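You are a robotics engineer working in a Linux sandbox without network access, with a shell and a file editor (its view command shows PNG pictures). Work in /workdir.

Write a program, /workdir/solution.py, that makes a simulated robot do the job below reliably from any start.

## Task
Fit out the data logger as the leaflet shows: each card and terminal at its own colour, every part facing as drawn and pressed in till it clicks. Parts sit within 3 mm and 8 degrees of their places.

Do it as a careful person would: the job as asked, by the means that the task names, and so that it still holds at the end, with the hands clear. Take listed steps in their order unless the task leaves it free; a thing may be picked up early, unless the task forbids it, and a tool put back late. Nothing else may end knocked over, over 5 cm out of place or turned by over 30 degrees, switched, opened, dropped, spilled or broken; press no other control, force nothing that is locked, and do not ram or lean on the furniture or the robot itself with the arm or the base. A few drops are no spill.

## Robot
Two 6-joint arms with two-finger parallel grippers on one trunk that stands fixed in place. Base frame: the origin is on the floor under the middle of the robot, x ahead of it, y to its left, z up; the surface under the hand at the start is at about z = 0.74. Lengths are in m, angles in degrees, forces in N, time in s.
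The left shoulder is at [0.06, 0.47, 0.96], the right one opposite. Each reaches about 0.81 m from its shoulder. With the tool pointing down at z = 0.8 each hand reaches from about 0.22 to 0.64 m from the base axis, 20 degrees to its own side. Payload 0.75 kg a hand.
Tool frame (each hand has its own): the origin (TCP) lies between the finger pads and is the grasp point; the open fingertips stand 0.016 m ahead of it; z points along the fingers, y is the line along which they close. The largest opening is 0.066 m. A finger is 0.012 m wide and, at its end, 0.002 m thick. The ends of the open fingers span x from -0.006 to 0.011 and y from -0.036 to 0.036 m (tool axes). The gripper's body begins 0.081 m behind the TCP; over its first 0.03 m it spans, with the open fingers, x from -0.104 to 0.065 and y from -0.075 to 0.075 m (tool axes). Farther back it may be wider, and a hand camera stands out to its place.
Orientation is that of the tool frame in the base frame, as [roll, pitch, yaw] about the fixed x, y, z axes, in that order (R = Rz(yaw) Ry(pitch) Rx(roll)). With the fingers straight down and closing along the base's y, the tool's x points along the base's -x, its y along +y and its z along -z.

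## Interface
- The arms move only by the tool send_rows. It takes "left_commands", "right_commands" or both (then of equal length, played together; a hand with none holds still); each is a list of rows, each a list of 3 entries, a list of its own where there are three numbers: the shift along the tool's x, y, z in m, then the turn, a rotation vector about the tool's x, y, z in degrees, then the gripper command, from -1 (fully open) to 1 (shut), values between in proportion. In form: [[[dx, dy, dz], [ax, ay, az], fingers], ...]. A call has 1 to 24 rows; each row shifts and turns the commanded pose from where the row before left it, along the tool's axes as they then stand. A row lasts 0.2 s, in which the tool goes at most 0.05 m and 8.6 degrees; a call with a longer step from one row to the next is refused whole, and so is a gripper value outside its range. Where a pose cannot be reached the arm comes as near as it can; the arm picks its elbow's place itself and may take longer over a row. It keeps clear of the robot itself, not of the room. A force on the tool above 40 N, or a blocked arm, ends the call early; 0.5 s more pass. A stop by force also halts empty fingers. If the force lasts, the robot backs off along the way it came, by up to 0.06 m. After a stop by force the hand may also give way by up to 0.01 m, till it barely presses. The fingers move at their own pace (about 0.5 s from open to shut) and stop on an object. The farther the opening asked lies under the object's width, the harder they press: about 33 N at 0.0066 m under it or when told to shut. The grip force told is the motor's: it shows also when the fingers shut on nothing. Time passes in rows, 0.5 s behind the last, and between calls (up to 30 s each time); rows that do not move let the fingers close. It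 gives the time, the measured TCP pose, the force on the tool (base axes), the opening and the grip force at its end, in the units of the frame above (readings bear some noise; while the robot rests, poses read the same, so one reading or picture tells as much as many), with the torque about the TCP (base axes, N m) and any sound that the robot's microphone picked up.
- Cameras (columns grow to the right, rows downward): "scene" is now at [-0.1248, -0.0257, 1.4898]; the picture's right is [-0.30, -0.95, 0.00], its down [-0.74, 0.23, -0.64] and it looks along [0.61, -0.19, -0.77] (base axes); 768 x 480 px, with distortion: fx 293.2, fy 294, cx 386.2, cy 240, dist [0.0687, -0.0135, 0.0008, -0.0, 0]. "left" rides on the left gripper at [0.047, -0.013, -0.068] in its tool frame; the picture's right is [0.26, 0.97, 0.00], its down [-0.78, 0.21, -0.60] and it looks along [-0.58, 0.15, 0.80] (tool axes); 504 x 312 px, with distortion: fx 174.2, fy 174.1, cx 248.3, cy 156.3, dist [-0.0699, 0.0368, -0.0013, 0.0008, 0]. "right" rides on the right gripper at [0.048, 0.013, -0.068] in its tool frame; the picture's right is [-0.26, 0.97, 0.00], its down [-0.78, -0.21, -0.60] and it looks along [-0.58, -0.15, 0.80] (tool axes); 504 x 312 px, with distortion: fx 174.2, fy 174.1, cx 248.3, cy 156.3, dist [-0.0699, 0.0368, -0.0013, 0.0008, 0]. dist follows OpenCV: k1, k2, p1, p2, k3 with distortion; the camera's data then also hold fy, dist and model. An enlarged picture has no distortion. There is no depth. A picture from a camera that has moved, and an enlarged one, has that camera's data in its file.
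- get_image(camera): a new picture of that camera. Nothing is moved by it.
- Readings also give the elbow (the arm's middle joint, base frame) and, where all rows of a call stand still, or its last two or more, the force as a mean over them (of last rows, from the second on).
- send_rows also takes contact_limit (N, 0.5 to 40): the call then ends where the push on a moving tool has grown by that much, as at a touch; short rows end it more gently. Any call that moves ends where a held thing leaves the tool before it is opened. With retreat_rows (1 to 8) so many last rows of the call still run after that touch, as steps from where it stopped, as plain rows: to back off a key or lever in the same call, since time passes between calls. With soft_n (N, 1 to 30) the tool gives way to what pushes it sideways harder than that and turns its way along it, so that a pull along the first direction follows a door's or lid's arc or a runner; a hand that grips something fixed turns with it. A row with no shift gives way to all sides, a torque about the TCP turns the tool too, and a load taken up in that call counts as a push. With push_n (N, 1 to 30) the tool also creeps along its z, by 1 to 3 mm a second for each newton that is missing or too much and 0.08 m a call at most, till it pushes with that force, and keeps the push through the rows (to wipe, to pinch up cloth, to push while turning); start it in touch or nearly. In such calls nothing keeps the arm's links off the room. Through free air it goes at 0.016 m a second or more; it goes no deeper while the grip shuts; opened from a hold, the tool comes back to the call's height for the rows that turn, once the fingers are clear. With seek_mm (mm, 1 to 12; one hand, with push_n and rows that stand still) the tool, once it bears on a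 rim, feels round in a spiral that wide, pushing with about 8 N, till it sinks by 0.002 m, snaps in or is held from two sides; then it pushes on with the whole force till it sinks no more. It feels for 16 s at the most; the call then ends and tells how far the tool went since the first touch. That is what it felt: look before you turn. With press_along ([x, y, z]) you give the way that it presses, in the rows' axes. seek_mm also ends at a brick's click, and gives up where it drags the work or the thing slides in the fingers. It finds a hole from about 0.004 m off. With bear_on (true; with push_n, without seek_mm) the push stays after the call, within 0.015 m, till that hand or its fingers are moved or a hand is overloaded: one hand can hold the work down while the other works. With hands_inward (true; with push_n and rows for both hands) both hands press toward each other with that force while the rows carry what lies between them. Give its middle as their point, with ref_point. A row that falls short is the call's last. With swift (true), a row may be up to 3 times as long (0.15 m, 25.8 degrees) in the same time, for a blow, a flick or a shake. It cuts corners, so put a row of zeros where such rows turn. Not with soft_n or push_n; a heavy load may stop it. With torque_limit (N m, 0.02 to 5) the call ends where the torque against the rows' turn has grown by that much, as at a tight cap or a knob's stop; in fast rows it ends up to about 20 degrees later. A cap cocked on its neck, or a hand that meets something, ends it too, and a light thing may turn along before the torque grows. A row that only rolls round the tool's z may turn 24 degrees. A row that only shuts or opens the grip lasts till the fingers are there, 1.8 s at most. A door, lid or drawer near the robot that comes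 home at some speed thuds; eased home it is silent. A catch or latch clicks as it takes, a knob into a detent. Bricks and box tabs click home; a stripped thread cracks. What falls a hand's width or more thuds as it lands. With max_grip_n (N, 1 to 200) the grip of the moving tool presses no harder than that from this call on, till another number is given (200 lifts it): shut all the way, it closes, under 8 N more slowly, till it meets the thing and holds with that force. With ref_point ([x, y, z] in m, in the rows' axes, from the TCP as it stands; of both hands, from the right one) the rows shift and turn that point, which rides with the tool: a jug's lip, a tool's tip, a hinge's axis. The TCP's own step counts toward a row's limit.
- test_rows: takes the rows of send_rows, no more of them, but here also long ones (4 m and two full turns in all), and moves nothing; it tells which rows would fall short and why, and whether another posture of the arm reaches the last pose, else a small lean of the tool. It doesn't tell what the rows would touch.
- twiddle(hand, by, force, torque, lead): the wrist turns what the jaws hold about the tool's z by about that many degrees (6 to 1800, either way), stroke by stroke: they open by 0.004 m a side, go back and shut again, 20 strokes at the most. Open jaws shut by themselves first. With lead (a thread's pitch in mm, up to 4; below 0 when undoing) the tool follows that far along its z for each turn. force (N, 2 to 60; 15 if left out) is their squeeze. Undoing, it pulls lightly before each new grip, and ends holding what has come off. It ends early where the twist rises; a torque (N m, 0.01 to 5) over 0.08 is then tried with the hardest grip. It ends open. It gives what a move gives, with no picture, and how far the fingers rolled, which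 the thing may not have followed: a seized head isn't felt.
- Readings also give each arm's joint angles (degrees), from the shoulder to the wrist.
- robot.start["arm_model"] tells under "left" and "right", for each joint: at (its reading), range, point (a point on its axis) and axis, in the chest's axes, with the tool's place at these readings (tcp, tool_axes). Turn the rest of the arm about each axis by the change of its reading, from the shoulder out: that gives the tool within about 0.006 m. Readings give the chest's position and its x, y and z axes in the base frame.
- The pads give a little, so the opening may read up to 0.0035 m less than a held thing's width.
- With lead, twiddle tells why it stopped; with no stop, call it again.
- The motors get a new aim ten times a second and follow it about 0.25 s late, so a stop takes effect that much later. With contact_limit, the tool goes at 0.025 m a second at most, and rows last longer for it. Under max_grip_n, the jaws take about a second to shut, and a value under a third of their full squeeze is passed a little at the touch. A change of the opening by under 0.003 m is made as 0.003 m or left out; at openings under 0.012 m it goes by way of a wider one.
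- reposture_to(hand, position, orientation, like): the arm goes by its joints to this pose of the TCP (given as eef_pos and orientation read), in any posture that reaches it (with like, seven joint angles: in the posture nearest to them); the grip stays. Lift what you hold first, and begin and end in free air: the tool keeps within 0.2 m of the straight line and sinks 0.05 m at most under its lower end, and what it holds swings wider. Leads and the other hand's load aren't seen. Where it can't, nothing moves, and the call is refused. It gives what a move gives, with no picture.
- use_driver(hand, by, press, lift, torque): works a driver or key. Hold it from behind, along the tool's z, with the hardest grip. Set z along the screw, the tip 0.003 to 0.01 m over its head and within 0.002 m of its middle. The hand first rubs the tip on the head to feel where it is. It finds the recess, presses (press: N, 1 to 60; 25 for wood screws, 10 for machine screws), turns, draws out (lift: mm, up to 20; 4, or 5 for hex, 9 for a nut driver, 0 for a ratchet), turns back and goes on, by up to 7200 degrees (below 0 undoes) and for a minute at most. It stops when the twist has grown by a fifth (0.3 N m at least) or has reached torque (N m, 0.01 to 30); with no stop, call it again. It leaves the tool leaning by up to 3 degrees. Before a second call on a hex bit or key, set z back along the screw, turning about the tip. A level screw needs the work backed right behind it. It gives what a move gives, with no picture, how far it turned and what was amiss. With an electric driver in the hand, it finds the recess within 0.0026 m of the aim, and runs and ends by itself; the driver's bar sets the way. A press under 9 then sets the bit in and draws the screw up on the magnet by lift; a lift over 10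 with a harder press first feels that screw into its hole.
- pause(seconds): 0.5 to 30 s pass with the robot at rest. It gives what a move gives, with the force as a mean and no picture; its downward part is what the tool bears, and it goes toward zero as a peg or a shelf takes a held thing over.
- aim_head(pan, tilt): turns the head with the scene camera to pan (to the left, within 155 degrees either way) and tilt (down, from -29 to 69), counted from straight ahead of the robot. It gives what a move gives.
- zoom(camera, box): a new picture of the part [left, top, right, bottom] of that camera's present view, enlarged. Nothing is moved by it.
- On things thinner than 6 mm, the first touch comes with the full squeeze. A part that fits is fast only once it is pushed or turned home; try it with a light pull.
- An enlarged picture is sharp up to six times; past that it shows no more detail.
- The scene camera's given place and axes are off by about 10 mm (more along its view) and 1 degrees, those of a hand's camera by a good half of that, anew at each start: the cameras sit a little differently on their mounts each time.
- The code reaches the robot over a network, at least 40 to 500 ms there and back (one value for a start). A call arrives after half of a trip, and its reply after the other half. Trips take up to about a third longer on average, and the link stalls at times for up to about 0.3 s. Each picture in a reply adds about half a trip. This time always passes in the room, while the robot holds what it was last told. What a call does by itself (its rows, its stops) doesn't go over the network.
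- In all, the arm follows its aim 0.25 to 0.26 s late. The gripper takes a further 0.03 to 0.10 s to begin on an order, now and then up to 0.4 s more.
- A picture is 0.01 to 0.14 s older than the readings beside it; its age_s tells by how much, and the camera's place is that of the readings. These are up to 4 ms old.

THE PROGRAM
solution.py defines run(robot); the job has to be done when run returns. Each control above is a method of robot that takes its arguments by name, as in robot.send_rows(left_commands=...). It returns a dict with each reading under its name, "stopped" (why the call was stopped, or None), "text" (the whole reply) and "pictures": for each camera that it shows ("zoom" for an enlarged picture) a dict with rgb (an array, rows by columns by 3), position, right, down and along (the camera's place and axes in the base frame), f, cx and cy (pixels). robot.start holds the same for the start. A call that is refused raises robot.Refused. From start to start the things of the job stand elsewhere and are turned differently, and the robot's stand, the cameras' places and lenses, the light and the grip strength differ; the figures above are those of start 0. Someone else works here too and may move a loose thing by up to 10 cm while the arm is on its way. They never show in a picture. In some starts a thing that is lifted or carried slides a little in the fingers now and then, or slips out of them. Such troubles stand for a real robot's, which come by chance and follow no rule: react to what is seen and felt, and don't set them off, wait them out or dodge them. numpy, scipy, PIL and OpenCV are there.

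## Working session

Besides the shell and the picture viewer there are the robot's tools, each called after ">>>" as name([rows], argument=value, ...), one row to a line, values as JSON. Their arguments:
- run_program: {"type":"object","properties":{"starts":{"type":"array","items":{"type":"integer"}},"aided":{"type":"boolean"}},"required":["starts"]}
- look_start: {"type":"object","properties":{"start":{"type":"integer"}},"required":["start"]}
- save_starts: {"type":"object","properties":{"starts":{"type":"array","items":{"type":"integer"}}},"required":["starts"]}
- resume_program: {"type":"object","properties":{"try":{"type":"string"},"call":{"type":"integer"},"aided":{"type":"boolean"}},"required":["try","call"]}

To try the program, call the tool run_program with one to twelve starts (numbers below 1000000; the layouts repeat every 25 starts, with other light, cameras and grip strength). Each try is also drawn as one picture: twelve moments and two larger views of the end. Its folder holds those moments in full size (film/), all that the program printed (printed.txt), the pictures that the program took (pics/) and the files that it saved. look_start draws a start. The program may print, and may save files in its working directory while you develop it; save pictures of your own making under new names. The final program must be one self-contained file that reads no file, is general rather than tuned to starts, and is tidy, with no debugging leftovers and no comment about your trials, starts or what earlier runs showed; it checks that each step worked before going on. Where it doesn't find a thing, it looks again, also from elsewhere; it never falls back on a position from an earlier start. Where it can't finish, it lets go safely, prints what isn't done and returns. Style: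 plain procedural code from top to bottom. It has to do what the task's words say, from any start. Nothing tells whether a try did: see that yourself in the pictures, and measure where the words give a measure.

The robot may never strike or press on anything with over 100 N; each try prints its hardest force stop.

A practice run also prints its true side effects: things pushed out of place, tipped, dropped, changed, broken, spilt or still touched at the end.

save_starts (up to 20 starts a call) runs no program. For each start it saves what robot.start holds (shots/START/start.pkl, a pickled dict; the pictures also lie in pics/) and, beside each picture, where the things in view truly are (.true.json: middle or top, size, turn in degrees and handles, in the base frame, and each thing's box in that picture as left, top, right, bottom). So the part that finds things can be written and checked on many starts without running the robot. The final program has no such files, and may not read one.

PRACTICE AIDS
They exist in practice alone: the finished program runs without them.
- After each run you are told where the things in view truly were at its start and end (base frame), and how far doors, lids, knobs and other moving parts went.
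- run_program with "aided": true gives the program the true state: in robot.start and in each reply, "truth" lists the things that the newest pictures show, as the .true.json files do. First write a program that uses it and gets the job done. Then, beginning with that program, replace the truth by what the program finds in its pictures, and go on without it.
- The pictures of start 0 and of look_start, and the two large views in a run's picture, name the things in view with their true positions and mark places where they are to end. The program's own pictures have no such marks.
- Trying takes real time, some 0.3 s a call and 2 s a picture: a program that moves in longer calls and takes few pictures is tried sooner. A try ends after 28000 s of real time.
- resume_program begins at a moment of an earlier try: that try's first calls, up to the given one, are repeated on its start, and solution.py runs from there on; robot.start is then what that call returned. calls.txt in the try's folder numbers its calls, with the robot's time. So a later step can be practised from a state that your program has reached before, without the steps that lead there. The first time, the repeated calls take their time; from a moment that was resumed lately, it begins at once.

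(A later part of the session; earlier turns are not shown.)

```bash
cd /workdir; cat src/g_job.py
```

```text
# ---------------------------------------------------------------- the job

def wake(robot):
    """Clears the view, gauges the cameras and the arms, and finds everything. Tells whether that worked."""
    note_reply(robot.start)
    LENSES.update(robot.start['pictures'])
    for hand, arm in ARMS.items():
        arm['mount'] = inv(arm['read']) @ camera_pose(robot.start['pictures'][hand])
    for hand in SIDE:
        find_mount(robot, hand)
    if not find_chassis(robot):
        return False
    views = wide_views(robot)
    for part in sorted(PARTS, key=lambda part: -norm(TINTS[part['name']])):
        find(robot, part, views)
    for hand, s in SIDE.items():
        for y in (100, 160, 40):
            travel(robot, hand, shift(500, y * s, 940) @ leaning(-20 * s, 45, 180))
            if take_bearings(robot, hand, apply(WORLD['chassis'], (0, 50 * s, 20))):
                break
        else:
            return False
        park(robot, hand)
    return True


def search(robot, part, closely):
    """Looks for the part with the scene camera; if that fails or is not trusted, also from the hands."""
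    track_chassis(robot)
    if find(robot, part) and not closely:
        return True
    seen = part['T']
    spots = [(60, -100, 0), (60, 100, 0), (-60, 0, 0), (-60, -260, 0), (-60, 260, 0), (-220, -120, 0), (-220, 120, 0)]
    for point in ([] if seen is None else [middle_of(part)]) + list(apply(WORLD['chassis'], spots)):
        hand = vantage(robot, point, [(0, 0, 1)], 3.0)
        if hand is not None:
            take_bearings(robot, hand, point, part)
            found = find(robot, part, [hand_view(robot, hand, point, 1.7)])
            park(robot, hand)
            if found:
                return True
    part['T'] = seen
    return seen is not None


def inspect(robot, part):
    """Looks at the part from other sides till it is plain which way it faces. Tells whether it is still there."""
    for _ in range(4):
        if part['margin'] > 6:
            break
        best, rival = part['T'], part['rival']
        same_top = best[:3, 2] @ rival[:3, 2] > 0.7
        hand = vantage(robot, middle_of(part), [-T[:3, 0] if same_top else T[:3, 2] for T in (best, rival)])
        if hand is None:
            break
        seen = see_loose(robot, hand, part)
        park(robot, hand)
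        if seen is None:
            return False
    return True


def holding(hand):
    arm = ARMS[hand]
    return arm['held'] is not None and arm['width'] > arm['held_width'] - 3


def clearest_opening(hand, part, tool, opening):
    """The opening with which the fingers hide least of the part from their camera; the given one if that will do."""
    eye, points = apply(tool, ARMS[hand]['mount'][:3, 3]), apply(part['T'], part['corners'])
    widths = np.array([opening, 66, 0])
    hiding = np.array([hidden(points, eye, moved(finger_shapes(width), tool)).mean() for width in widths])
    cramped = room(height_maps(), hand, joints_for(hand, np.array([tool] * 3)), widths)[0] < 8
    print('  hidden', hiding, cramped)  #D
    return widths[(hiding + [0, 0.25, 0.25] + cramped * [0, 1, 1]).argmin()]


def pick(robot, hand, part, grip, skew):
    """Takes the part and lifts it clear. Tells whether that worked."""
    arm, G, width = ARMS[hand], part['grips'][grip], part['widths'][grip]
    planned, opening = part['T'], width + spare_for(skew) + 1
    over = shift(z=40) @ skewed(planned @ G, skew)
    set_fingers(robot, hand, clearest_opening(hand, part, over, opening))
    if not travel(robot, hand, over):
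        return False
    T = see_loose(robot, hand, part)
    if T is None or apart(T, planned) > 12:
        return False
    tool = skewed(T @ G, skew)
    if joints_for(hand, shift(z=16) @ tool)[2] < 29:
        return False
    set_fingers(robot, hand, opening)
    sink(robot, hand, shift(z=16) @ tool, [TIP], 9)
    left = sink(robot, hand, tool, [TIP], 4)
    if abs(skew[1]) > 10:
        set_fingers(robot, hand, width + (opening - width) / 2)
        left = sink(robot, hand, shift(z=-2.5) @ tool, [TIP], 2) - 2.5
    print('  at grip', (apply(tool_now(hand), TIP) - apply(tool, TIP)).round(1), turn_of(tool_now(hand) @ inv(tool)).round(1))  #D
    if left > 4 or not -4 < set_fingers(robot, hand, 0) - width < 2 + norm(skew) / 5:
        print('  width', arm['width'])  #D
        set_fingers(robot, hand, opening)
        glide(robot, hand, 40)
        return False
    print('  gripped', round(arm['width'], 1), 'of', width)  #D
    miss = inv(tool_now(hand)) @ tool
    hold = shift(*apply(miss, TIP) * [1, 0, 1]) @ spin(1, turn_of(miss)[1]) @ shift(*-TIP) @ inv(G)
    arm.update(held=part, held_width=min(arm['width'], width), hold=hold)
    if part['lodged'] and not slide(robot, hand, part['depth'] + 3, 12, PADS, 0.7):
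        seat = seat_of(part, planned)
        WORLD['clicks'] += is_home(part, seat) and planned[2, 3] < seat[2, 3] + 2.5  # it is fast, though nothing was heard
        return False
    glide(robot, hand, 15 if part['lodged'] else 30)
    part.update(T=None, lodged=False)
    if holding(hand):
        see_held(robot, hand)
    return holding(hand)


def aim_for(hand, place, height=0.0):
    """The tool's pose that puts the held part that high over the place; and the part's foot, in the tool's frame."""
    hold, corners = ARMS[hand]['hold'], ARMS[hand]['held']['corners']
    heights = apply(place, corners)[:, 2]
    return shift(z=height) @ place @ inv(hold), apply(hold, corners[heights < heights.min() + 6])


def check_hold(robot, hand, place):
    """Looks at the held part and its place. Gives how far aside of it the part's foot is, and its corners' heights."""
    take_bearings(robot, hand, place[:3, 3], ARMS[hand]['held'])
    see_held(robot, hand)
    T, foot = aim_for(hand, place)
    print('  misfit', np.round(gap_to(hand, T, foot), 1), turn_of(tool_now(hand) @ ARMS[hand]['hold'] @ inv(place)).round(1))  #D
    return gap_to(hand, T, foot)[0], (apply(tool_now(hand), foot) - apply(T, foot))[:, 2]


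def set_down(robot, hand, place):
    """Stands the held part on the table. Tells whether it bears on it."""
    check_hold(robot, hand, place)
    sink(robot, hand, *aim_for(hand, place, 12), 8)
    left = sink(robot, hand, *aim_for(hand, place, -14), 2.5)
    print('  down', np.round(gap_to(hand, *aim_for(hand, place)), 1), ARMS[hand]['force'])  #D
    relax(robot, hand)
    return left < 26


def slant_to(part, T, point):
    """How far aside a push from the point must go for each mm down, to aim at the part's catch and set it upright."""
    way = apply(T, part['catch']) - point
    tilt = T[:2, 2] * np.sign(T[2, 2])
    return np.clip(way[:2] / -way[2] - 6 * tilt, -0.6, 0.6) * (part['name'] in SLOTS)


def withdraw(robot, hand, place, rim):
    """Draws the held part up out of the place, whose rim is that high. Tells whether it came free."""
    relax(robot, hand)
    way = rim + 3 - gap_to(hand, *aim_for(hand, place))[1]
    if way > 1 and not slide(robot, hand, way, 12, PADS, 0.7):
        return False
    glide(robot, hand, 10)
    return True


def insert(robot, hand, place, home):
    """Leads the held part into the place, and presses it in if that is its home. Tells whether it stands in it.

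    After landing on the rim it aims a little aside, first along the camera's sight, where that judges worst. A card
    is aimed a little to its handle's side, since a push on its far corner would swing it in the fingers. The
    retainer's far end is wiggled over its pin."""
    arm, part = ARMS[hand], ARMS[hand]['held']
    rim, inner = (part['depth'], 0.6 * part['depth']) if home else (19, 3)
    clicks, presses, swings, wiggle = WORLD['clicks'], 0, 0, 1.5 * (part is RETAINER)
    sight = unit(tool_now(hand)[:3, :3] @ (TIP - arm['mount'][:3, 3]) * [1, 1, 0])
    asides = np.r_[[np.zeros(3)], apply(spin(2, [0, 180, 90, 270]), 1.2 * sight)]
    if part['name'] in SLOTS:
        asides = asides / 2 - 0.7 * place[:3, 0]
    for _ in range(16):
        blocked = bearing(hand)
        if blocked or gap_to(hand, *aim_for(hand, place))[1] < rim:
            relax(robot, hand)  # a click would not be heard while pictures are taken
        if not holding(hand) or WORLD['clicks'] > clicks:
            break
        off, heights = check_hold(robot, hand, place)
        clear, outside = 0 if blocked else heights.min() - rim, heights > inner + rim / 4
        if clear > 0 and joints_for(hand, aim_for(hand, place, rim)[0])[2] < 29:
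            break
        if clear > 13 or clear > 5 and off > 4:
            sink(robot, hand, *aim_for(hand, place, rim + 9), 7)
        elif clear > 2:
            sink(robot, hand, *aim_for(hand, shift(*asides[0]) @ place, rim + 2), 2.5)
            feel(robot, hand, *aim_for(hand, shift(*asides[0]) @ place, inner), wiggle)
        elif off > 3.5 + rim / 12 or (outside.all() if wiggle else outside.any()):
            asides, swings = np.roll(asides, -1, 0), 0
            if not withdraw(robot, hand, place, rim):
                return True
        elif outside.any() and swings < 2:
            swings += 1
            for _ in range(3):
                steer(robot, hand, *aim_for(hand, place, heights.min()), wiggle + swings / 2)
                trace('swing', hand, *aim_for(hand, place))  #D
        else:
            high = sink(robot, hand, *aim_for(hand, place @ spin(1, 0.5 * (part['name'] in SLOTS))), 2.5)
            print('  sunk to', np.round(gap_to(hand, *aim_for(hand, place)), 1), arm['force'])  #D
            pads = apply(tool_now(hand), PADS)
            if not home or WORLD['clicks'] > clicks:
                relax(robot, hand)
                return True
            slide(robot, hand, -high - 8, 22 + 4 * presses, PADS, 0.4, slant_to(part, place, pads))
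            presses += 1 if norm((apply(place, part['catch']) - pads)[:2]) < 38 else 3
            if WORLD['clicks'] > clicks or presses > 2 or not slide(robot, hand, 9, 12, PADS, 0.7):
                return True
    if WORLD['clicks'] == clicks and holding(hand):
        withdraw(robot, hand, place, rim)
    return WORLD['clicks'] > clicks


def put(robot, hand, place):
    """Takes the held part to the place, to stay there. Tells whether it rests there."""
    part = ARMS[hand]['held']
    seat = seat_of(part, place)
    if not holding(hand) or not travel(robot, hand, aim_for(hand, place, 28 + part['depth'] * (seat is not None))[0]):
        return False
    if seat is None:
        return set_down(robot, hand, place)
    return insert(robot, hand, seat, is_home(part, seat))


def let_go(robot, hand):
    """Opens the fingers a little and takes them up and off the part."""
    arm, part = ARMS[hand], ARMS[hand]['held']
    part.update(T=None, votes=[])
    if holding(hand):
        T = tool_now(hand) @ arm['hold']
        part.update(T=T, lodged=seat_of(part, T) is not None, votes=[(T, min(part['margin'], 8))])
    arm['held'] = None
    set_fingers(robot, hand, arm['width'] + 10)
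    glide(robot, hand, 35)


def move(robot, part, shunned, early=False):
    """Takes the part one move nearer to its home. Tells whether there is a way."""
    step = plan(part, shunned, early)
    if step is None:
        return False
    hand, grip, skew, place = step
    origin = part['T']
    if not pick(robot, hand, part, grip, skew):
        shunned.append((hand, grip))
    elif not put(robot, hand, place) and holding(hand):
        shunned.append((hand, grip))
        if not put(robot, hand, spare_place(hand, origin)):
            sink(robot, hand, shift(z=-190) @ tool_now(hand), [TIP], 4)
            relax(robot, hand)
    if ARMS[hand]['held']:
        let_go(robot, hand)
    park(robot, hand)
    return True


def drag(robot, bar):
    """Drags the bar with a fingertip, if no grip reaches it where it lies. Tells whether it set about that."""
    step, planned = plan_drag(bar), bar['T']
    if step is None:
        return False
    point, way, after, hand, T, tip = step
    set_fingers(robot, hand, 50)
    seen = see_loose(robot, hand, bar) if travel(robot, hand, shift(*point + [0, 0, 30]) @ T) else None
    if seen is not None:
        T = shift(*apply(seen @ inv(planned), point)) @ T
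        set_fingers(robot, hand, 0)
        sink(robot, hand, shift(z=4) @ T, [tip], 6)
        sink(robot, hand, shift(z=-12) @ T, [tip], 2.5)
        tow(robot, hand, way)
        glide(robot, hand, 30)
        bar['T'] = after
    park(robot, hand)
    return True


def press_home(robot, part):
    """Presses on a part that stands in its home with the tips of the shut fingers."""
    clicks = WORLD['clicks']
    for point in apply(WORLD['chassis'] @ part['homes'][0], part['presses']):
        cost, hand, T, tip = fingertips_at(height_maps(), [point + [0, 0, 12]], 0)
        T = shift(*point) @ T
        set_fingers(robot, hand, 0)
        if np.isfinite(cost) and travel(robot, hand, shift(z=part['depth'] + 20) @ T):
            take_bearings(robot, hand, point, part)
            sink(robot, hand, shift(z=10) @ T, [tip], 6)
            high = sink(robot, hand, shift(z=-3) @ T, [tip], 2.5)
            print('  touched', hand, (apply(tool_now(hand), tip) - point).round(1), T[:3, 2].round(2))  #D
            if WORLD['clicks'] == clicks:
                slide(robot, hand, -high - 4, 30, tip, 0.25, slant_to(part, part['T'], point))
            glide(robot, hand, 30)
        park(robot, hand)
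        if WORLD['clicks'] > clicks:
            return


def is_home(part, seat):
    return seat is not None and norm(WORLD['chassis'] @ np.array(part['homes']) - seat, axis=(1, 2)).min() < 1


def at_home(part):
    """Whether the part stands in its home, fully or part way."""
    seat = None if part['T'] is None else seat_of(part, part['T'])
    return is_home(part, seat) and (part is not RETAINER or apart(seat, part['T']) < 2)


def fit_part(robot, part):
    """Takes the part home, by as many moves as that needs, and notes whether it has clicked in."""
    clicks, shunned, presses, misses = WORLD['clicks'], [], 0, 0
    for _ in range(10):
        checkpoint()  #D
        if not search(robot, part, misses > 1):
            return
        before = middle_of(part)
        if at_home(part) and presses < 2:
            presses += 1
            press_home(robot, part)
        elif part is RETAINER and not part['lodged'] and drag(robot, part):
            presses = 0
        elif inspect(robot, part):
            presses = 0
            if not move(robot, part, shunned):
                if misses > 1:
                    return
                misses += 1
        if part['T'] is not None and is_home(part, seat_of(part, part['T'])) and WORLD['clicks'] > clicks:
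            part.update(T=seat_of(part, part['T']), done=True)
            return
        misses = misses + 1 if part['T'] is not None and norm(middle_of(part) - before) < 3 and not presses else 0


def behind_chassis(part):
    """Whether the part lies where the fitted cards would bar the way to it."""
    x, y, _ = (0, 0, 0) if part['T'] is None else apply(inv(WORLD['chassis']), middle_of(part))
    return x > 68 and abs(y) < 140 and not part['lodged']


def run(robot):
    ready = wake(robot)
    for part in PARTS * 3:
        if ready and behind_chassis(part) and search(robot, part, False) and behind_chassis(part):
            move(robot, part, [], early=True)
    for step in (PARTS[:4], PARTS[4:5], PARTS[5:6], PARTS[6:]):
        for part in step * 2:
            if ready and not part['done']:
                print('==', part['name'])  #D
                fit_part(robot, part)
        ready = all(part['done'] for part in step)
    for hand in SIDE:
        set_fingers(robot, hand, 66)
    left = [part['name'] for part in PARTS if not part['done']]
    print('Not done: ' + ', '.join(left) if left else 'All parts have clicked into their places.')
```

```bash
cd /workdir; cat src/d_arms.py src/dbg.py
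```

```text
# ---------------------------------------------------------------- the arms

SIDE = {'left': 1, 'right': -1}
LOW = np.array([-175, -104, 12, -175, 0, -175])
HIGH = np.array([175, 70, 178, 175, 126, 175])
SAG = np.array([0, -1.1, -0.45, 0, 0, 0])  # how far the command must lead each joint against its weight
STICTION = np.array([0.04, 0.6, 0.2, 0.0, 0.05, 0.0])  # and how much farther to set it going
STIFFNESS = np.array([5.5, 5.1, 4.8, 1.1, 2.3, 0.7])  # N m a degree
ARMS = {hand: dict(grip=-1.0, slack=np.zeros(6), adrift=True, held=None, error=np.zeros(9),
                   doubt=np.diag(np.square([1.5, 1.5, 2, 2.5, 2.5, 2.5, 10, 10, 5]))) for hand in SIDE}


def frames(hand, q):
    """The frames of the six joints and of the tool, for one set of joint angles or many."""
    q, s = np.asarray(q, float), SIDE[hand]
    waist = shift(60, 470 * s, 960) @ spin(2, -s * q[..., 0])
    shoulder = waist @ spin(1, q[..., 1])
    elbow = shoulder @ shift(60, 0, 300) @ spin(1, q[..., 2])
    forearm = elbow @ shift(z=300) @ spin(2, -s * q[..., 3])
    wrist = forearm @ spin(1, q[..., 4])
    roll = wrist @ spin(2, -s * q[..., 5])
    return waist, shoulder, elbow, forearm, wrist, roll, roll @ shift(z=199.7)


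def jacobian(hand, point=(0, 0, 0)):
    """The shift of a point of the tool, and the tool's turn, for each degree of each joint."""
    F, s = frames(hand, ARMS[hand]['q'] + ARMS[hand]['error'][:6]), SIDE[hand]
    axes = np.array([-s * F[k][:3, 2] if k in (0, 3, 5) else F[k][:3, 1] for k in range(6)])
    levers = np.array([apply(F[6], point) - F[k][:3, 3] for k in range(6)])
    return np.r_[np.radians(np.cross(axes, levers)).T, axes.T]


def solve_joints(hand, T):
    """The joint angles that put an ideal arm's tool at T; where that is too far, the arm is stretched."""
    s = SIDE[hand]
    d = T[..., :3, 3] - 199.7 * T[..., :3, 2] - [60, 470 * s, 960]
    upper, offset = np.hypot(60, 300), np.arctan2(60, 300)
    cosine = ((d ** 2).sum(-1) - upper ** 2 - 300 ** 2) / (600 * upper)
    bend = np.arccos(cosine.clip(-1, 1))
    lift = np.arctan2(np.hypot(d[..., 0], d[..., 1]), d[..., 2])
    lift = lift - np.arctan2(300 * np.sin(bend), upper + 300 * np.cos(bend))
    heading = np.arctan2(d[..., 1], d[..., 0])
    R = spin(1, -np.degrees(lift + bend)) @ spin(2, -np.degrees(heading)) @ T
    return np.degrees(np.stack([-s * heading, lift - offset, bend + offset, -s * np.arctan2(R[..., 1, 2], R[..., 0, 2]),
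                                np.arccos(R[..., 2, 2].clip(-1, 1)), -s * np.arctan2(R[..., 2, 1], -R[..., 2, 0])], -1))


def tool_at(hand, q):
    """Where the tool truly is when the joints read q, by what the hand's camera has shown of the arm's errors."""
    error = ARMS[hand]['error']
    return shift(*error[6:]) @ frames(hand, q + error[:6])[6]


def joints_for(hand, T):
    """What the joints read when the tool truly is at T."""
    error = ARMS[hand]['error']
    q = solve_joints(hand, shift(*-error[6:]) @ T) - error[:6]
    return (q + 180) % 360 - 180


def tool_now(hand):
    return tool_at(hand, ARMS[hand]['q'])


def tool_doubt(hand):
    """How the tool's true pose hangs on the arm's errors, and how uncertain it therefore is."""
    J = np.c_[jacobian(hand), np.eye(6)[:, :3]]
    return J, J @ ARMS[hand]['doubt'] @ J.T + doubt([0.3, 0.3, 0.3, 0.1, 0.1, 0.1])


def leaning(heading, lean, flip=0):
    """The tool pointing down and leaning toward the heading; with a flip of 180 its camera is on the upper side."""
    return spin(2, heading) @ spin(1, 180 - np.asarray(lean, float)) @ spin(2, flip)


def note_reply(reply):
    """Takes in the readings. The farther an arm has gone, the less its known errors hold."""
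    drift = np.diag(np.square([0.02, 0.03, 0.04, 0.07, 0.06, 0.07, 0.1, 0.1, 0.1]))
    for hand, arm in ARMS.items():
        turn = Rotation.from_euler('xyz', reply[hand + '_orientation'], degrees=True).as_matrix()
        T = pose(turn, np.array(reply[hand + '_eef_pos']) * 1000)
        q = solve_joints(hand, T)
        way = min(np.abs(q - arm.get('q', q)).max(), 40.0)
        arm.update(read=T, q=q, width=reply[hand + '_gripper_width'] * 1000, force=np.array(reply[hand + '_force']))
        if np.trace(tool_doubt(hand)[1][:3, :3]) < 36:
            arm['doubt'] = arm['doubt'] + drift * way
    WORLD['clicks'] += 'snap' in str(reply.get('heard'))
    if reply.get('heard'): print('  heard', reply['heard'])  #D
    return reply


def slack_for(hand, q, step, slack=0.0):
    """How far the command must lead the joints at q for that step. The shoulder sticks the more the more it lifts."""
    F = frames(hand, q)
    lifting = max(norm((F[4] - F[0])[:2, 3]) - 270, 0) / 385
    return np.clip(slack + 8 * step, -STICTION - [0, lifting, 0, 0, 0, 0], STICTION)


def jump(robot, hand, q):
    """Goes by the joints to q, which also makes the commanded pose known; or by rows. Tells whether it got there.

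    A stretched arm is raised slowly, since the shoulder's friction would read as a large force."""
    arm = ARMS[hand]
    slack = slack_for(hand, q, q - arm['q'])
    if max(q[2], arm['q'][2]) < 54 and q[1] < arm['q'][1] - 3 and not arm['adrift']:
        if not send(robot, hand, [q + SAG + slack], 10):
            return False
    T = frames(hand, np.maximum(q + SAG + slack, LOW + 4))[6]
    angles = Rotation.from_matrix(T[:3, :3]).as_euler('xyz', degrees=True)
    try:
        reply = note_reply(robot.reposture_to(hand=hand, position=(T[:3, 3] / 1000).tolist(),
                                              orientation=angles.tolist(), like=np.insert(q, 2, 0).tolist()))
    except robot.Refused:
        print('  refused', hand, arm['q'].round(), q.round(), sys.exc_info()[1])  #D
        arm['slack'] = slack
        return not arm['adrift'] and send(robot, hand, [q + SAG + slack], 25)
    arm.update(aim=T, slack=slack, adrift=bool(reply['stopped']) or np.abs(q - arm['q'])[:3].max() > 4)
    if arm['adrift']: print('  jump stop', hand, q.round(), (q - arm['q']).round(1), arm['force'], reply['stopped'])  #D
    return not arm['adrift']


def anchor(robot, hand):
    """After a stop, which leaves the commanded pose unknown, commands the arm to stay where it is."""
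    arm = ARMS[hand]
    if arm['adrift'] and not jump(robot, hand, arm['q']):
        arm.update(aim=arm['read'], adrift=False)


def between(hand, a, b, pace):
    """Joint angles from a to b, a left out, so close that the tool goes less than pace and 7.5 degrees at a time."""
    T = frames(hand, np.linspace(a, b, 21))[6]
    D = inv(T[:-1]) @ T[1:]
    count = 20 * max(norm(D[:, :3, 3], axis=1).max() / pace, norm(turn_of(D), axis=1).max() / 7.5)
    return np.linspace(a, b, int(count) + 2)[1:]


def send(robot, hand, commands, pace=6.0, hold=1):
    """Commands the joints through these angles, by rows in whole tenths of a mm. Tells whether the arm kept up."""
    arm, rows = ARMS[hand], []
    for q in commands:
        for T in frames(hand, between(hand, solve_joints(hand, arm['aim']), np.maximum(q, LOW + 4), pace))[6]:
            step = inv(arm['aim']) @ T
            step[:3, 3] = step[:3, 3].round(1)
            rows.append([(step[:3, 3] / 1000).tolist(), turn_of(step).tolist(), arm['grip']])
            arm['aim'] = arm['aim'] @ step
    rows += [[[0, 0, 0], [0, 0, 0], arm['grip']]] * hold
    for k in range(0, len(rows), 24):
        reply = note_reply(robot.send_rows(**{hand + '_commands': rows[k:k + 24]}))
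        if reply['stopped']:
            break
    JOINTS.append((hand, sys._getframe(1).f_code.co_name, sys._getframe(2).f_code.co_name, CALLS[0], len(rows), solve_joints(hand, arm['aim']), arm['q'], arm['force'], arm['held'] is not None, reply[hand + '_torque'], reply[hand + '_joint angles'], reply['t'], rows))  #D
    arm['adrift'] = bool(reply['stopped']) or np.abs(solve_joints(hand, arm['aim']) - arm['q'])[:3].max() > 6
    if arm['adrift']: print('  stop', hand, arm['force'], (solve_joints(hand, arm['aim']) - arm['q']).round(1), reply['stopped'])  #D
    return not arm['adrift']


def glide(robot, hand, height):
    """Takes the tool straight up through free air, as far as the arm can follow."""
    anchor(robot, hand)
    arm, commands = ARMS[hand], []
    last = arm['q']
    for z in np.arange(5, height + 1, 5):
        q = joints_for(hand, shift(z=z) @ tool_now(hand))
        if np.abs(q - last).max() > 30 or (q < LOW + 6).any() or (q > HIGH + 10).any():
            break
        arm['slack'] = slack_for(hand, q, q - last, arm['slack'])
        commands.append(q + SAG + arm['slack'])
        last = q
    start = tool_now(hand)  #D
    send(robot, hand, commands, 8)
    print('  glid', height, (apply(tool_now(hand), TIP) - apply(start, TIP)).round(1), turn_of(tool_now(hand) @ inv(start)).round(1), arm['q'][2].round())  #D


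def steer(robot, hand, T, points, wiggle=0.0):
    """One small step that takes the points, which ride with the tool, toward their places at T.

    Shoulder and elbow stick when they turn back, so the other joints stand in for them where they can. On the way the
    tool rolls to and fro by wiggle."""
    anchor(robot, hand)
    arm, now, middle = ARMS[hand], tool_now(hand), np.mean(points, 0)
    x = np.r_[apply(T, middle) - apply(now, middle), turn_of(T @ inv(now))] * [0.6, 0.6, 1, 0.6, 0.6, 0.6]
    fineness = 1 / np.array([0.3, 0.3, 0.6] + [18 / max(norm(points - middle, axis=1).max(), 30)] * 3)
    A, b = jacobian(hand, middle) * fineness[:, None], x * fineness
    command, options = solve_joints(hand, arm['aim']), []
    arm['slack'][1] = min(arm['slack'][1], (command - arm['q'] - SAG)[1] + 0.3)
    for free in ([1, 1, 1, 1, 1, 1], [1, 0, 1, 1, 1, 1], [1, 1, 0, 1, 1, 1], [1, 0, 0, 1, 1, 1]):
        step = np.linalg.solve((A * free).T @ (A * free) + 0.2 * np.eye(6), (A * free).T @ b)
        options.append((((A @ step - b) ** 2).sum() + 5 * (step[1] < 0) + 5 * (step[2] * arm['slack'][2] < 0), step))
    step = min(options, key=first_of)[1]
    step = step / max(np.abs(step).max() / 4, 1)
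    before, arm['slack'] = arm['slack'], slack_for(hand, arm['q'], step, arm['slack'])
    share = np.linspace(0, 1, 9 if wiggle else 2)[1:, None]
    rolls = np.sin(2 * np.pi * share) * [0, 0, 0, 0, 0, wiggle]
    return send(robot, hand, command + share * (step + arm['slack'] - before) + rolls)


def gap_to(hand, T, points):
    """How far the points that ride with the tool are off their plumb lines at T at worst, and how high the lowest is."""
    gaps = apply(tool_now(hand), points) - apply(T, points)
    return norm(gaps[:, :2], axis=1).max(), gaps[:, 2].min()


def bearing(hand):
    """Whether something pushes the tool up with more than the joints' friction would feign."""
    return ARMS[hand]['force'][2] > 4.5


def sink(robot, hand, T, points, pace):
    """Lowers the points that ride with the tool to their places at T, or till it bears. Gives the height that is left."""
    behind, allowed = 0.0, 0.7
    for _ in range(50):
        off, high = gap_to(hand, T, points)
        off = max(off, norm(turn_of(T @ inv(tool_now(hand)))) - 0.6)
        if high < -1.5 or max(off, high) < allowed or behind > (1.5 if bearing(hand) else 10):
            break
        step = np.clip(high - off, 0.3, pace) * (high > -0.5)
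        if not steer(robot, hand, shift(z=high - step) @ T, points):
            break
        gone = high - gap_to(hand, T, points)[1]
        trace('sink', hand, T, points)  #D
        behind = 0.0 if gone > max(step / 2, 0.5) else behind + step - gone
        allowed += 0.07 * (high < 2)
    return gap_to(hand, T, points)[1]


def feel(robot, hand, T, points, wiggle):
    """Lowers the points to their places at T. Where they bear on a rim, it leads them round in a widening spiral."""
    touches = 0
    for _ in range(25):
        high = gap_to(hand, T, points)[1]
        touches += bearing(hand)
        if high < 0.5 or touches > 12:
            break
        aside = circle(0, 0, 0, np.clip(touches / 4 - 0.5, 0, 2))[3 * touches % 16]
        if not steer(robot, hand, shift(*aside[:2], high - (0.2 if bearing(hand) else 1.8)) @ T, points, wiggle):
            break
        trace('feel', hand, T, points)  #D


def relax(robot, hand):
    """Takes the load off the joints, so that the tool stays where it is when it lets go."""
    anchor(robot, hand)
    arm = ARMS[hand]
    arm['slack'] = np.zeros(6)
    send(robot, hand, [arm['q'] + SAG])


def slide(robot, hand, way, limit, point, shake=0.0, slant=(0, 0)):
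    """Moves the tool up or down its plumb line by way, or till something clicks or withstands a force of limit.

    A command beyond an obstacle would push the soft arm aside. So where the tool is held up, each joint is wound up
    for its share of a push at the point, along that line or by slant aside of it, while a smaller force circles round
    to shake the part free. Tells whether it went all the way."""
    anchor(robot, hand)
    arm, start, clicks, up = ARMS[hand], tool_now(hand), WORLD['clicks'], np.sign(way)
    arm['slack'] = slack_for(hand, arm['q'], joints_for(hand, shift(z=3 * up) @ start) - arm['q'])
    round_about = np.r_[circle(0, 0, 0, 1)[::2], [[1, 0, 0], [0, 0, 0]]]
    gone, moved_by, effort = 0.0, 2.0 * (up > 0), 0.0
    for _ in range(45):
        if gone > abs(way) - 1 or effort > limit or WORLD['clicks'] > clicks or norm(arm['force']) > 34:
            break
        step = np.clip(moved_by + 1, 0.5, min(3, abs(way) - gone))
        forces = effort * unit(np.r_[slant, up])[None]
        if shake and moved_by < 1 and effort < 22:
            forces = forces + min(shake * effort, 4) * round_about
        q = joints_for(hand, shift(z=up * (gone + step)) @ start) + SAG + arm['slack']
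        if not send(robot, hand, q + np.degrees(forces @ jacobian(hand, point)[:3]) / 1000 / STIFFNESS):
            break
        moved_by = up * (apply(tool_now(hand), point) - apply(start, point))[2] - gone
        if VERBOSE: print('    slide', round(effort, 1), (apply(tool_now(hand), point) - apply(start, point)).round(1), turn_of(tool_now(hand) @ inv(start)).round(1), arm['force'])  #D
        gone += moved_by
        effort = max(effort + min(3 - 1.3 * moved_by, 3.5), 0)
    print('  slid', round(up * gone, 1), 'of', round(way, 1), 'effort', round(effort, 1), arm['force'], (apply(tool_now(hand), point) - apply(start, point))[:2].round(1))  #D
    relax(robot, hand)
    return gone > abs(way) - 1


def tow(robot, hand, way):
    """Takes the tool, which bears on something, that way along the table. The soft arm has to be led well beyond."""
    arm, start = ARMS[hand], tool_now(hand)
    lead = solve_joints(hand, arm['aim']) - arm['q']
    for ahead in np.arange(20, norm(way) + 41, 10):
        kept_up = send(robot, hand, [joints_for(hand, shift(*ahead * unit(way) - [0, 0, 2]) @ start) + lead], 4)
        print('    tow', ahead, (tool_now(hand) - start)[:3, 3].round(1), arm['force'])  #D
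        if not kept_up or (tool_now(hand) - start)[:3, 3] @ unit(way) > norm(way) - 5:
            break
    relax(robot, hand)


def set_fingers(robot, hand, opening):
    """Opens the fingers to that width, or shuts them with 0. Gives the width that they have come to."""
    anchor(robot, hand)
    ARMS[hand]['grip'] = float(np.clip(1 - opening / 33, -1, 1))
    send(robot, hand, [], hold=4)
    return ARMS[hand]['width']


def finger_shapes(width):
    """The fingers, each a wedge on a thick root, so far as they hide things from their hand's camera."""
    wedge, root = ((-27, 19, 4, 28, -40), (-3.3, 8.3, -0.5, 2.6, 16.7)), ((-28, 34, 7, 26, -60), (-27, 26, 6, 26, -42))
    return [loft(*[ring(x0, x1, *sorted([s * (width / 2 + inner), s * (width / 2 + outer)]), z)
                   for x0, x1, inner, outer, z in piece]) for piece in (wedge, root) for s in (-1, 1)]


def finger_outline(width):
    """The fingers' edges as their own hand's camera sees them."""
    edge = np.array([[13.7, 15.5, -15], [7.5, 1.76, 16], [7.5, 0, 16], [-2.3, 0, 16], [-18.8, 4.5, -30]])
    return [line(((edge + [0, width / 2, 0]) * [1, s, 1])[::s], (1, 0, 0)) for s in (-1, 1)]




# ---- dev hooks
import pickle, time, sys, base64
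np.set_printoptions(precision=2, suppress=True, linewidth=200)
LOG = []
EXTRA = []
JOINTS = []
VERBOSE = True
VIEWS = {}
CALLS = [0]
MARKS = {}
RESUME = None
_locate = locate
_make_view = make_view
def make_view(camera, picture, T, cover=()):
    v = _make_view(camera, picture, T, cover); v['id'] = len(VIEWS); VIEWS[v['id']] = {k: picture[k] for k in ('rgb', 'f', 'cx', 'cy')}
    VIEWS[v['id']].update(rgb=cv2.imencode('.jpg', v['rgb'], [cv2.IMWRITE_JPEG_QUALITY, 93, cv2.IMWRITE_JPEG_SAMPLING_FACTOR, cv2.IMWRITE_JPEG_SAMPLING_FACTOR_444])[1], camera=camera, T=T, call=CALLS[0], width=ARMS.get(camera, {}).get('width'), mount=ARMS.get(camera, {}).get('mount'))
    return v
def locate(shapes, T, views, spread, pivot, *a, **k):
    r = _locate(shapes, T, views, spread, pivot, *a, **k)
    f = sys._getframe(1)
    while f.f_code.co_name.startswith('<'): f = f.f_back
    LOG.append(dict(by=f.f_code.co_name, T=T, spread=spread, pivot=pivot, r=r, args=a, part=(f.f_locals.get('part') or {}).get('name'),
                    views=[dict(id=v['id'], T=v['T'], uv0=edge_points(shapes, T, v, 4)[1].astype(np.float32), uv=edge_points(shapes, r['T'], v, 3)[1].astype(np.float32)) for v in views]))
    if f.f_code.co_name != 'confirm' or LOG[-2]['by'] != 'confirm': print(' [%d]' % (len(LOG) - 1), end='')
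    return r
CAP = 3500
class Capped(Exception): pass
class Counted:
    def __init__(s, robot): s.robot, s.start, s.Refused = robot, robot.start, robot.Refused
    def __getattr__(s, name):
        def call(**k):
            CALLS[0] += 1
            if CALLS[0] > CAP: raise Capped()
            return getattr(s.robot, name)(**k)
        return call
def trace(tag, hand, T, points):
    arm = ARMS[hand]
    print('    ' + tag, np.round(gap_to(hand, T, points), 1), (apply(tool_now(hand), points) - apply(T, points)).mean(0).round(1), turn_of(tool_now(hand) @ inv(T)).round(1), arm['force'], (solve_joints(hand, arm['aim']) - arm['q']).round(1))
def checkpoint():
    lenses = {c: dict({k: v for k, v in l.items() if k != 'rgb'}, shape=l['rgb'].shape) for c, l in LENSES.items()}
    MARKS[CALLS[0]] = pickle.dumps((ARMS, WORLD, GREYS, lenses, [{k: p[k] for k in ('T', 'lodged', 'done', 'votes', 'margin', 'rival') if k in p} for p in PARTS]))
    print('-- call', CALLS[0], 'cpu', round(time.process_time()))
if 'wake' in globals():
    _wake = wake
    def wake(robot):
        if RESUME is None:
            return _wake(robot)
        CALLS[0] = RESUME[0]
        arms, world, greys, lenses, parts = pickle.loads(base64.b64decode(RESUME[1]))
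        ARMS.update(arms); WORLD.update(world); GREYS.update(greys)
        LENSES.update({c: dict(l, rgb=np.zeros(l['shape'], np.uint8)) for c, l in lenses.items()})
        for p, q in zip(PARTS, parts): p.update(q)
        return True
_run = run
def run(robot):
    t = time.process_time()
    try:
        _run(Counted(robot))
    except Capped:
        print('CAPPED')
    except Exception:
        import traceback; print('CRASH', traceback.format_exc())
    finally:
        pickle.dump(dict(JOINTS=JOINTS, LOG=LOG, VIEWS=VIEWS, MARKS=MARKS, EXTRA=globals().get('EXTRA'), WORLD=WORLD, GREYS=GREYS), open('log.pkl', 'wb'))
        print(' ' * 2500 + '.')
        print('cpu', round(time.process_time() - t), 'pictures', len(VIEWS), 'calls', CALLS[0], 'not done', [p['name'] for p in PARTS if not p['done']])
```

```bash
cd /workdir; cat src/f_plan.py
```

```text
# ---------------------------------------------------------------- planning

CELL = 2.0
CORNER = np.array([0.0, -900.0])
SLICES = np.array([16, 12, 8, 4, 0, -5, -10, -16, -23, -30, -37, -45, -52])
FINGER = np.array([(np.interp(z, [-52, -43, -35, 16], x), np.interp(z, [-52, -35, 16], y), z) for z in SLICES
                   for x in ([-28, -25, -20, -2.3], [2.6] * 4, [32, 28, 20, 7.5]) for y in ([6, 5, 0], [25, 24, 1.8])])
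SKEWS = list(product((0, -15, 15, -28, 28, -42, 42), (0, -10, 10, -20, 20, -32, 32)))
BODY = np.array([(x, y, z) for x, z in ((-24, -111), (-24, -96), (-24, -81), (-8, -81), (8, -81), (24, -81), (24, -96),
                                        (24, -111)) for y in range(-75, 76, 15)]
                + [(x, y, z) for x in (-40, -56, -72, -88, -104) for y in (-24, -8, 8, 24) for z in (max(x - 50, -100), -135)]
                + [(x, y, z) for x, z in ((42, -74), (54, -66), (65, -84), (45, -110)) for y in (-20, 0, 20)], float)


def height_maps(but=None, grow=(3, 9, 35)):
    """How high things stand round each place: for the fingers, for the gripper's body and for the arm."""
    chassis = WORLD['chassis']
    clutter = [box(-110, 100, -900, -385, 0, 140), box(-110, 400, 480, 900, 0, 150), box(195, 400, -900, 900, 0, 280)]
    shapes = moved(standing_shapes(but) + clutter, chassis) + loose_shapes(but) + [box(0, 205, -900, 900, 0, 858)]
    heights = np.full((900, 480), TABLE, np.float32)
    for s in sorted(shapes, key=lambda s: s['corners'][:, 2].max()):
        outline = cv2.convexHull(((s['corners'][:, :2] - CORNER) / CELL * 16).astype(np.int32))
        cv2.fillConvexPoly(heights, outline, float(s['corners'][:, 2].max()), shift=4)
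    return [cv2.dilate(heights, cv2.getStructuringElement(cv2.MORPH_ELLIPSE, (n, n))) for n in grow]


def above(heights, P):
    cells = ((P[..., :2] - CORNER) / CELL + 0.5).astype(int)
    return P[..., 2] - heights[cells[..., 1].clip(0, 899), cells[..., 0].clip(0, 479)]


def room(maps, hand, q, opening):
    """How far the fingers, and how far the rest of the arm, are above what lies under them, for many postures."""
    tools = tool_at(hand, q)
    P = apply(tools, np.r_[FINGER, FINGER * [1, -1, 1]])
    P += np.repeat([0.5, -0.5], len(FINGER))[:, None] * (tools[:, :3, 1] * np.reshape(opening, (-1, 1)))[:, None]
    links = np.concatenate([apply(frames(hand, q)[3], [(0, 0, 0), (0, 0, -70), (0, 0, -140)]),
                            apply(tools, [(0, 0, -150)])], 1)
    body = np.minimum(above(maps[1], apply(tools, BODY)).min(1), above(maps[2], links).min(1) - 35)
    return above(maps[0], P).min(1), body


def strain(maps, hand, tools, openings):
    """How awkward each tool pose is for the arm, coming straight down to it; inf where it won't do."""
    cost = np.full(len(tools), np.inf)
    index = np.flatnonzero(tools[:, 2, 2] < -0.3)
    q, high = joints_for(hand, tools[index]), joints_for(hand, shift(z=25) @ tools[index])
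    good = (np.minimum(q, high) > LOW + [6, 6, 18, 8, 13, 8]) & (np.maximum(q, high) < HIGH - [8, 3, 8, 8, 8, 8])
    good = (good & (np.abs(q - high) < 60)).all(1)
    index, q = index[good], q[good]
    if len(index):
        openings = np.broadcast_to(openings, len(tools))[index]
        fingers, body = room(maps, hand, q, openings)
        fingers = np.minimum(fingers, room(maps, hand, q, np.maximum(openings - 10, 0))[0])
        lean = np.degrees(np.arccos(-tools[index, 2, 2].clip(-1, 1)))
        excess = np.array([lean / 50, (lean - 52) / 7, (q[:, 1] - 60) / 6, (62 - q[:, 2]) / 20, (46 - q[:, 2]) / 6,
                           (30 - q[:, 4]) / 20, (15 - body) / 12, (4 - fingers) / 5])
        cost[index] = np.where((fingers > 0.4) & (body > 3), (excess.clip(0) ** 2).sum(0), np.inf)
    return cost


def skewed(tools, skew):
    """The tool poses turned about their fingertips: by one angle round the plumb line and by another out of level."""
    turns = Rotation.from_rotvec([0, 0, skew[0]] + skew[1] * np.cross(tools[..., :3, 1], [0, 0, 1]), degrees=True)
    tips = apply(tools, TIP)
    return pose(turns.as_matrix(), tips - turns.apply(tips) + [0, 0, abs(skew[1]) / 12]) @ tools


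def spare_for(skew):
    """By how much the fingers open wider than the part."""
    return 12 + abs(skew[0]) / 2 + abs(skew[1]) / 6


def grip_costs(part, maps, T, spare, skew=(0, 0)):
    """For each hand and each grip, the cost of holding the part at T with the fingers opening by spare.

    The hand's camera sees too little of the part if it looks straight down or nearly level."""
    level = np.flatnonzero(np.abs(part['grips'][:, :3, 1] @ T[2, :3]) < 0.4)
    costs = np.full((2, len(part['grips'])), np.inf)
    for k, hand in enumerate(SIDE):
        if len(level):
            tools = skewed(T @ part['grips'][level], skew)
            sight = np.degrees(np.arccos(tools[:, 2, :3] @ unit(ARMS[hand]['mount'][:3, 3] - TIP)))
            costs[k, level] = strain(maps, hand, tools, np.minimum(part['widths'][level] + spare, 66))
            costs[k, level] += np.maximum((22 - sight) / 10, (sight - 60) / 14).clip(0) ** 2
    unsure = abs(skew[0]) / 6 + abs(skew[1]) / 6 + (part['widths'] * skew[1] / 290) ** 4
    return (costs + part['costs'] / 2 + unsure).ravel()


def occupant(place, part):
    """The part, be it this one or another, that stands where this one would be at the place; or None."""
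    return next((other for other in PARTS if other['T'] is not None
                 and norm(middle_of(other) - middle_of(part, place)) < 21), None)


def resting_places(part, maps):
    """Poses in which the part may be set down on the way, and what each adds to the cost."""
    places, is_card = [], part['name'] in SLOTS
    if is_card:
        places = [(T, 0) for T in WORLD['chassis'] @ CARD_PLACES if occupant(T, part) is None]
    for x, y in ((320, 0), (330, 60), (330, -60), (340, -150), (340, -250), (340, 150)):
        for rest in part['rests'][:1 if part is RETAINER else 3]:
            for T in shift(x, y, TABLE) @ spin(2, np.arange(0, 360, 30)) @ rest:
                P = apply(T, part['corners'])
                if (P[:, 2] - above(maps[2], P) < TABLE + 1).all():
                    places.append((T, 8 * is_card))
    return places


def spare_place(hand, origin):
    """Where the held part, which was taken from origin, is best set down if it won't go where it was meant to."""
    arm, maps = ARMS[hand], height_maps()
    places, extras = map(np.array, zip((origin, 10), *resting_places(arm['held'], maps)))
    return places[(strain(maps, hand, places @ inv(arm['hold']), arm['width'] + 10) + extras / 2).argmin()]


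def plan(part, shunned, early=False):
    """The first move of the best way home for the part: hand, grip, its skew and where to. Early, it stops on the way.

    A skewed grip reaches farther, since the closing fingers turn the part, but it is too unsure to go home with."""
    maps = height_maps(part)
    places = list(WORLD['chassis'] @ np.array(part['homes']))
    homes = len(places)
    skews = SKEWS[:1] if part['lodged'] else SKEWS
    start = np.array([grip_costs(part, maps, part['T'], spare_for(skew), skew) for skew in skews])
    for hand, grip in shunned:
        alike = np.abs(part['grips'] - part['grips'][grip])[:, :3, :3].max((1, 2)) < 0.3
        start[:, list(SIDE).index(hand) * len(alike) + np.flatnonzero(alike)] += 2
    onward = 1.5 * np.array([grip_costs(part, maps, T, 6) for T in places])
    if (occupant(places[0], part) or part) is not part:
        return None
    if early or (start[0] + onward).min() > 7:
        stops = resting_places(part, maps)
        places += [T for T, _ in stops]
        costs = np.array([grip_costs(part, maps, T, 12) + extra / 2 for T, extra in stops]).reshape(-1, start.shape[1])
        left = np.full(len(costs), np.inf)
        for _ in range(3):
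            left = 5 + (costs + np.r_[onward, costs + left[:, None]].min(0)).min(1)
        onward = np.r_[onward, costs + left[:, None]]
    total = onward + np.r_[[start[0] + (np.inf if early else 0)] * homes, np.tile(start.min(0), (len(places) - homes, 1))]
    place, choice = np.unravel_index(total.argmin(), total.shape)
    skew = skews[start[:, choice].argmin() if place >= homes else 0]
    print('  plan', part['name'], total.min().round(1), start[:, choice].min().round(1), skew, 'home' if place < homes else places[place][:3, 3].round())  #D
    if np.isinf(total.min()):
        return None
    side, grip = divmod(choice, len(part['grips']))
    print('   ', list(SIDE)[side], 'tips', apply(part['grips'][grip], TIP).round(), 'closing', part['grips'][grip][:3, 1].round(), 'along', (part['T'] @ part['grips'][grip])[:3, 2].round(2), (places[place] @ part['grips'][grip])[:3, 2].round(2), 'x up', (part['T'] @ part['grips'][grip])[2, 0].round(2))  #D
    return list(SIDE)[side], grip, skew, places[place]


def fingertips_at(maps, points, least_lean):
    """The cost, the hand and the tool's pose that best bring a corner of the shut fingertips to each of the points;
    and that corner, which the pose has at the origin."""
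    tools = np.concatenate([leaning(np.arange(0, 360, 15), lean, flip)
                            for lean in range(least_lean, 61, 10) for flip in (0, 180)])
    tips = np.where(tools[:, 2, :1] < 0, [7.5, 0, 16], [-2.3, 0, 16])
    tools[:, :3, 3] = -np.einsum('nij,nj->ni', tools[:, :3, :3], tips)
    costs = np.array([np.mean([strain(maps, hand, shift(*point) @ tools, 0) for point in points], 0) for hand in SIDE])
    side, k = np.unravel_index(costs.argmin(), costs.shape)
    return costs.min(), list(SIDE)[side], tools[k], tips[k]


def on_edge(bar):
    return abs(bar['T'][2, 2]) < 0.6


def drags(bar):
    """Where a fingertip can bear on the bar, the way it may go from there, and the poses that the bar passes through.

    Lying flat, the bar is towed by one of its holes and trails behind. On its narrow side, it is toppled."""
    T, middle, found = bar['T'], middle_of(bar), []
    for end in (-1, 1):
        heading = np.degrees(np.arctan2(end * T[1, 1], end * T[0, 1]))
        if on_edge(bar):
            for way in 20 * spin(2, [heading - 90, heading + 90])[:, :3, 0]:
                fallen = shift(*middle + 0.6 * way) @ spin(2, heading - 90) @ shift(z=-1)
                found.append((middle + 45 * end * T[:3, 1] + [0, 0, 7], way, fallen[None]))
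            continue
        hole = middle + 66 * end * T[:3, 1] + 5 * np.sign(T[2, 2]) * T[:3, 2]
        for angle, length in product(range(-90, 91, 10), (50, 80, 110, 140)):
            way, gone = spin(2, heading + angle)[:3, 0], np.linspace(0, length, 7)
            lag = 2 * np.degrees(np.arctan(np.tan(np.radians(angle) / 2) * np.exp(-gone / 100)))
            passed = pose(spin(2, heading + angle - lag - 90)[:, :3, :3], hole + np.outer(gone, way))
            found.append((hole, length * way, passed @ shift(0, -66, -10)))
    return found


def plan_drag(bar):
    """Where the bar lies out of the grips' reach, the drag that helps most: its point, its way, the bar's pose after
    it, and the hand with its tool's pose and fingertip. Else None."""
    maps = height_maps(bar)
    ground = cv2.erode(maps[0], np.ones((5, 5)))
    sole = np.c_[np.tile([-7, 7], 15), np.repeat(np.linspace(-73, 73, 15), 2), np.zeros(30)]
    best = min(grip_costs(bar, maps, bar['T'], spare_for(skew), skew).min() for skew in SKEWS[:5]), None
    print('  drag? cost', round(best[0], 1))  #D
    for point, way, passed in drags(bar) if best[0] > 7 else []:
        gaps = above(ground, apply(passed, sole)).min(1)
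        if gaps.min() > min(gaps[0], 0) - 3.5 and gaps[-1] > -4:
            T = shift(z=-gaps[-1]) @ passed[-1]
            cost = min(20, *[grip_costs(bar, maps, T, spare_for(skew), skew).min() for skew in SKEWS[:5]])
            effort, *finger = fingertips_at(maps, point + [0, 0, 2] + [0 * way, way], 45 if on_edge(bar) else 30)
            effort += on_edge(bar) * max(way @ finger[1][:3, 2], 0)  # a finger that leans over the bar holds it up
            best = min(best, (cost + effort / 2 + norm(way) / 200, (point, way, T, *finger)), key=first_of)
    if best[1]: print('  drag', round(best[0], 1), best[1][0].round(), best[1][1].round(), best[1][4][:3, 2].round(2))  #D
    return best[1]


def shortfall(maps, hand, route):
    """By how much the arm and what it holds come too near to things at worst, on a route of joint angles.

    Passing close beside a tall thing counts for a little."""
    arm = ARMS[hand]
    q = np.concatenate([route[:1]] + [between(hand, a, b, 8) for a, b in zip(route, route[1:])])
    tools, points = tool_at(hand, q), TIP[None]
    if arm['held']:
        points = apply(arm['hold'], np.linspace(arm['held']['middle'], arm['held']['corners'][::3], 4).reshape(-1, 3))
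    near, far = (above(heights, apply(tools, points)).min(1) for heights in maps[1:])
    clear = np.array([np.min([*room(maps, hand, q, arm['width'])] + [near] * bool(arm['held']), 0), far])
    way = np.r_[0, np.cumsum(norm(np.diff(tools[:, :3, 3], axis=0), axis=1))]
    wanted = np.minimum([[35], [10]], np.minimum(clear[:, :1] + way / 3, clear[:, -1:] + (way[-1] - way) / 3) - 4)
    return (wanted - clear).max(1).clip(0) @ [1, 0.1]


def route_to(hand, goal, least):
    """Joint angles that lead to the goal by way of two lifted postures; None if there is no room for any."""
    start, maps, routes = ARMS[hand]['q'], height_maps(ARMS[hand]['held']), []
    lifts = [(lift, bend * lift) for lift in (0, 5, 11, 20, 32) if lift >= least for bend in (0, 0.7)[:1 + (lift > 5)]]
    for pair in sorted(product(lifts, lifts), key=lambda pair: np.sum(np.multiply(pair, [1, 0.2]))):
        route = np.array([start, start, goal, goal])
        share = np.clip((route[1:3, 1] + 32) / (np.array(pair)[:, 0] + 1e-6), 0, 1)
        route[1:3, 1:3] += share[:, None] * pair * [-1, 1]
        routes.append((shortfall(maps, hand, route), route))
        if routes[-1][0] < 1:
            break
    short, route = min(routes, key=first_of)
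    print('  travel', hand, goal.round(), 'lift', (route[1:3, 1:3] - route[[0, 3], 1:3]).round().ravel(), 'short', round(short, 1))  #D
    if short < 25:
        return [q for a, b in zip(route, route[1:])
                for q in np.linspace(a, b, int(np.ceil((np.abs(b - a) / [45, 45, 45, 90, 90, 120]).max())) + 1)[1:]]


def travel(robot, hand, T):
    """Takes the tool to T over whatever stands in the way, by a higher route if one fails. Tells if it is there."""
    goal = joints_for(hand, T)
    if ((goal > LOW) & (goal < HIGH + 4)).all():
        for least in (0, 11, 20):
            anchor(robot, hand)
            route = route_to(hand, goal, least)
            if route is None:
                break
            if all(jump(robot, hand, q) for q in route):
                return True
    return False


def park(robot, hand):
    """Takes the arm out of the other's way and out of the scene camera's view."""
    for _ in range(3):
        if travel(robot, hand, shift(310, 480 * SIDE[hand], 1030) @ leaning(0, 0)):
            return
        glide(robot, hand, 50)


def vantage(robot, point, facings, distance=1.0):
    """Takes a hand's camera to where it sees the point, from along one of the facings if it can. Gives the hand."""
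    tools = np.concatenate([leaning(np.arange(0, 360, 15), lean, flip) for lean in (0, 20, 40) for flip in (0, 180)])
    tools = shift(*point) @ tools @ shift(46 * distance, 0, -70 * distance)
    maps, options = height_maps(), []
    for hand, arm in ARMS.items():
        sight = unit((tools @ arm['mount'])[:, :3, 3] - point)
        costs = strain(maps, hand, shift(z=-20) @ tools, 66) + np.abs(joints_for(hand, tools)[:, 5]) / 150
        costs += 20 * np.maximum(0.6 - (sight @ np.transpose(facings)).max(1), 0)
        options.append((costs.min(), hand, tools[costs.argmin()]))
    cost, hand, T = min(options, key=lambda option: option[0])
    set_fingers(robot, hand, 66)
    return hand if np.isfinite(cost) and travel(robot, hand, T) else None
```

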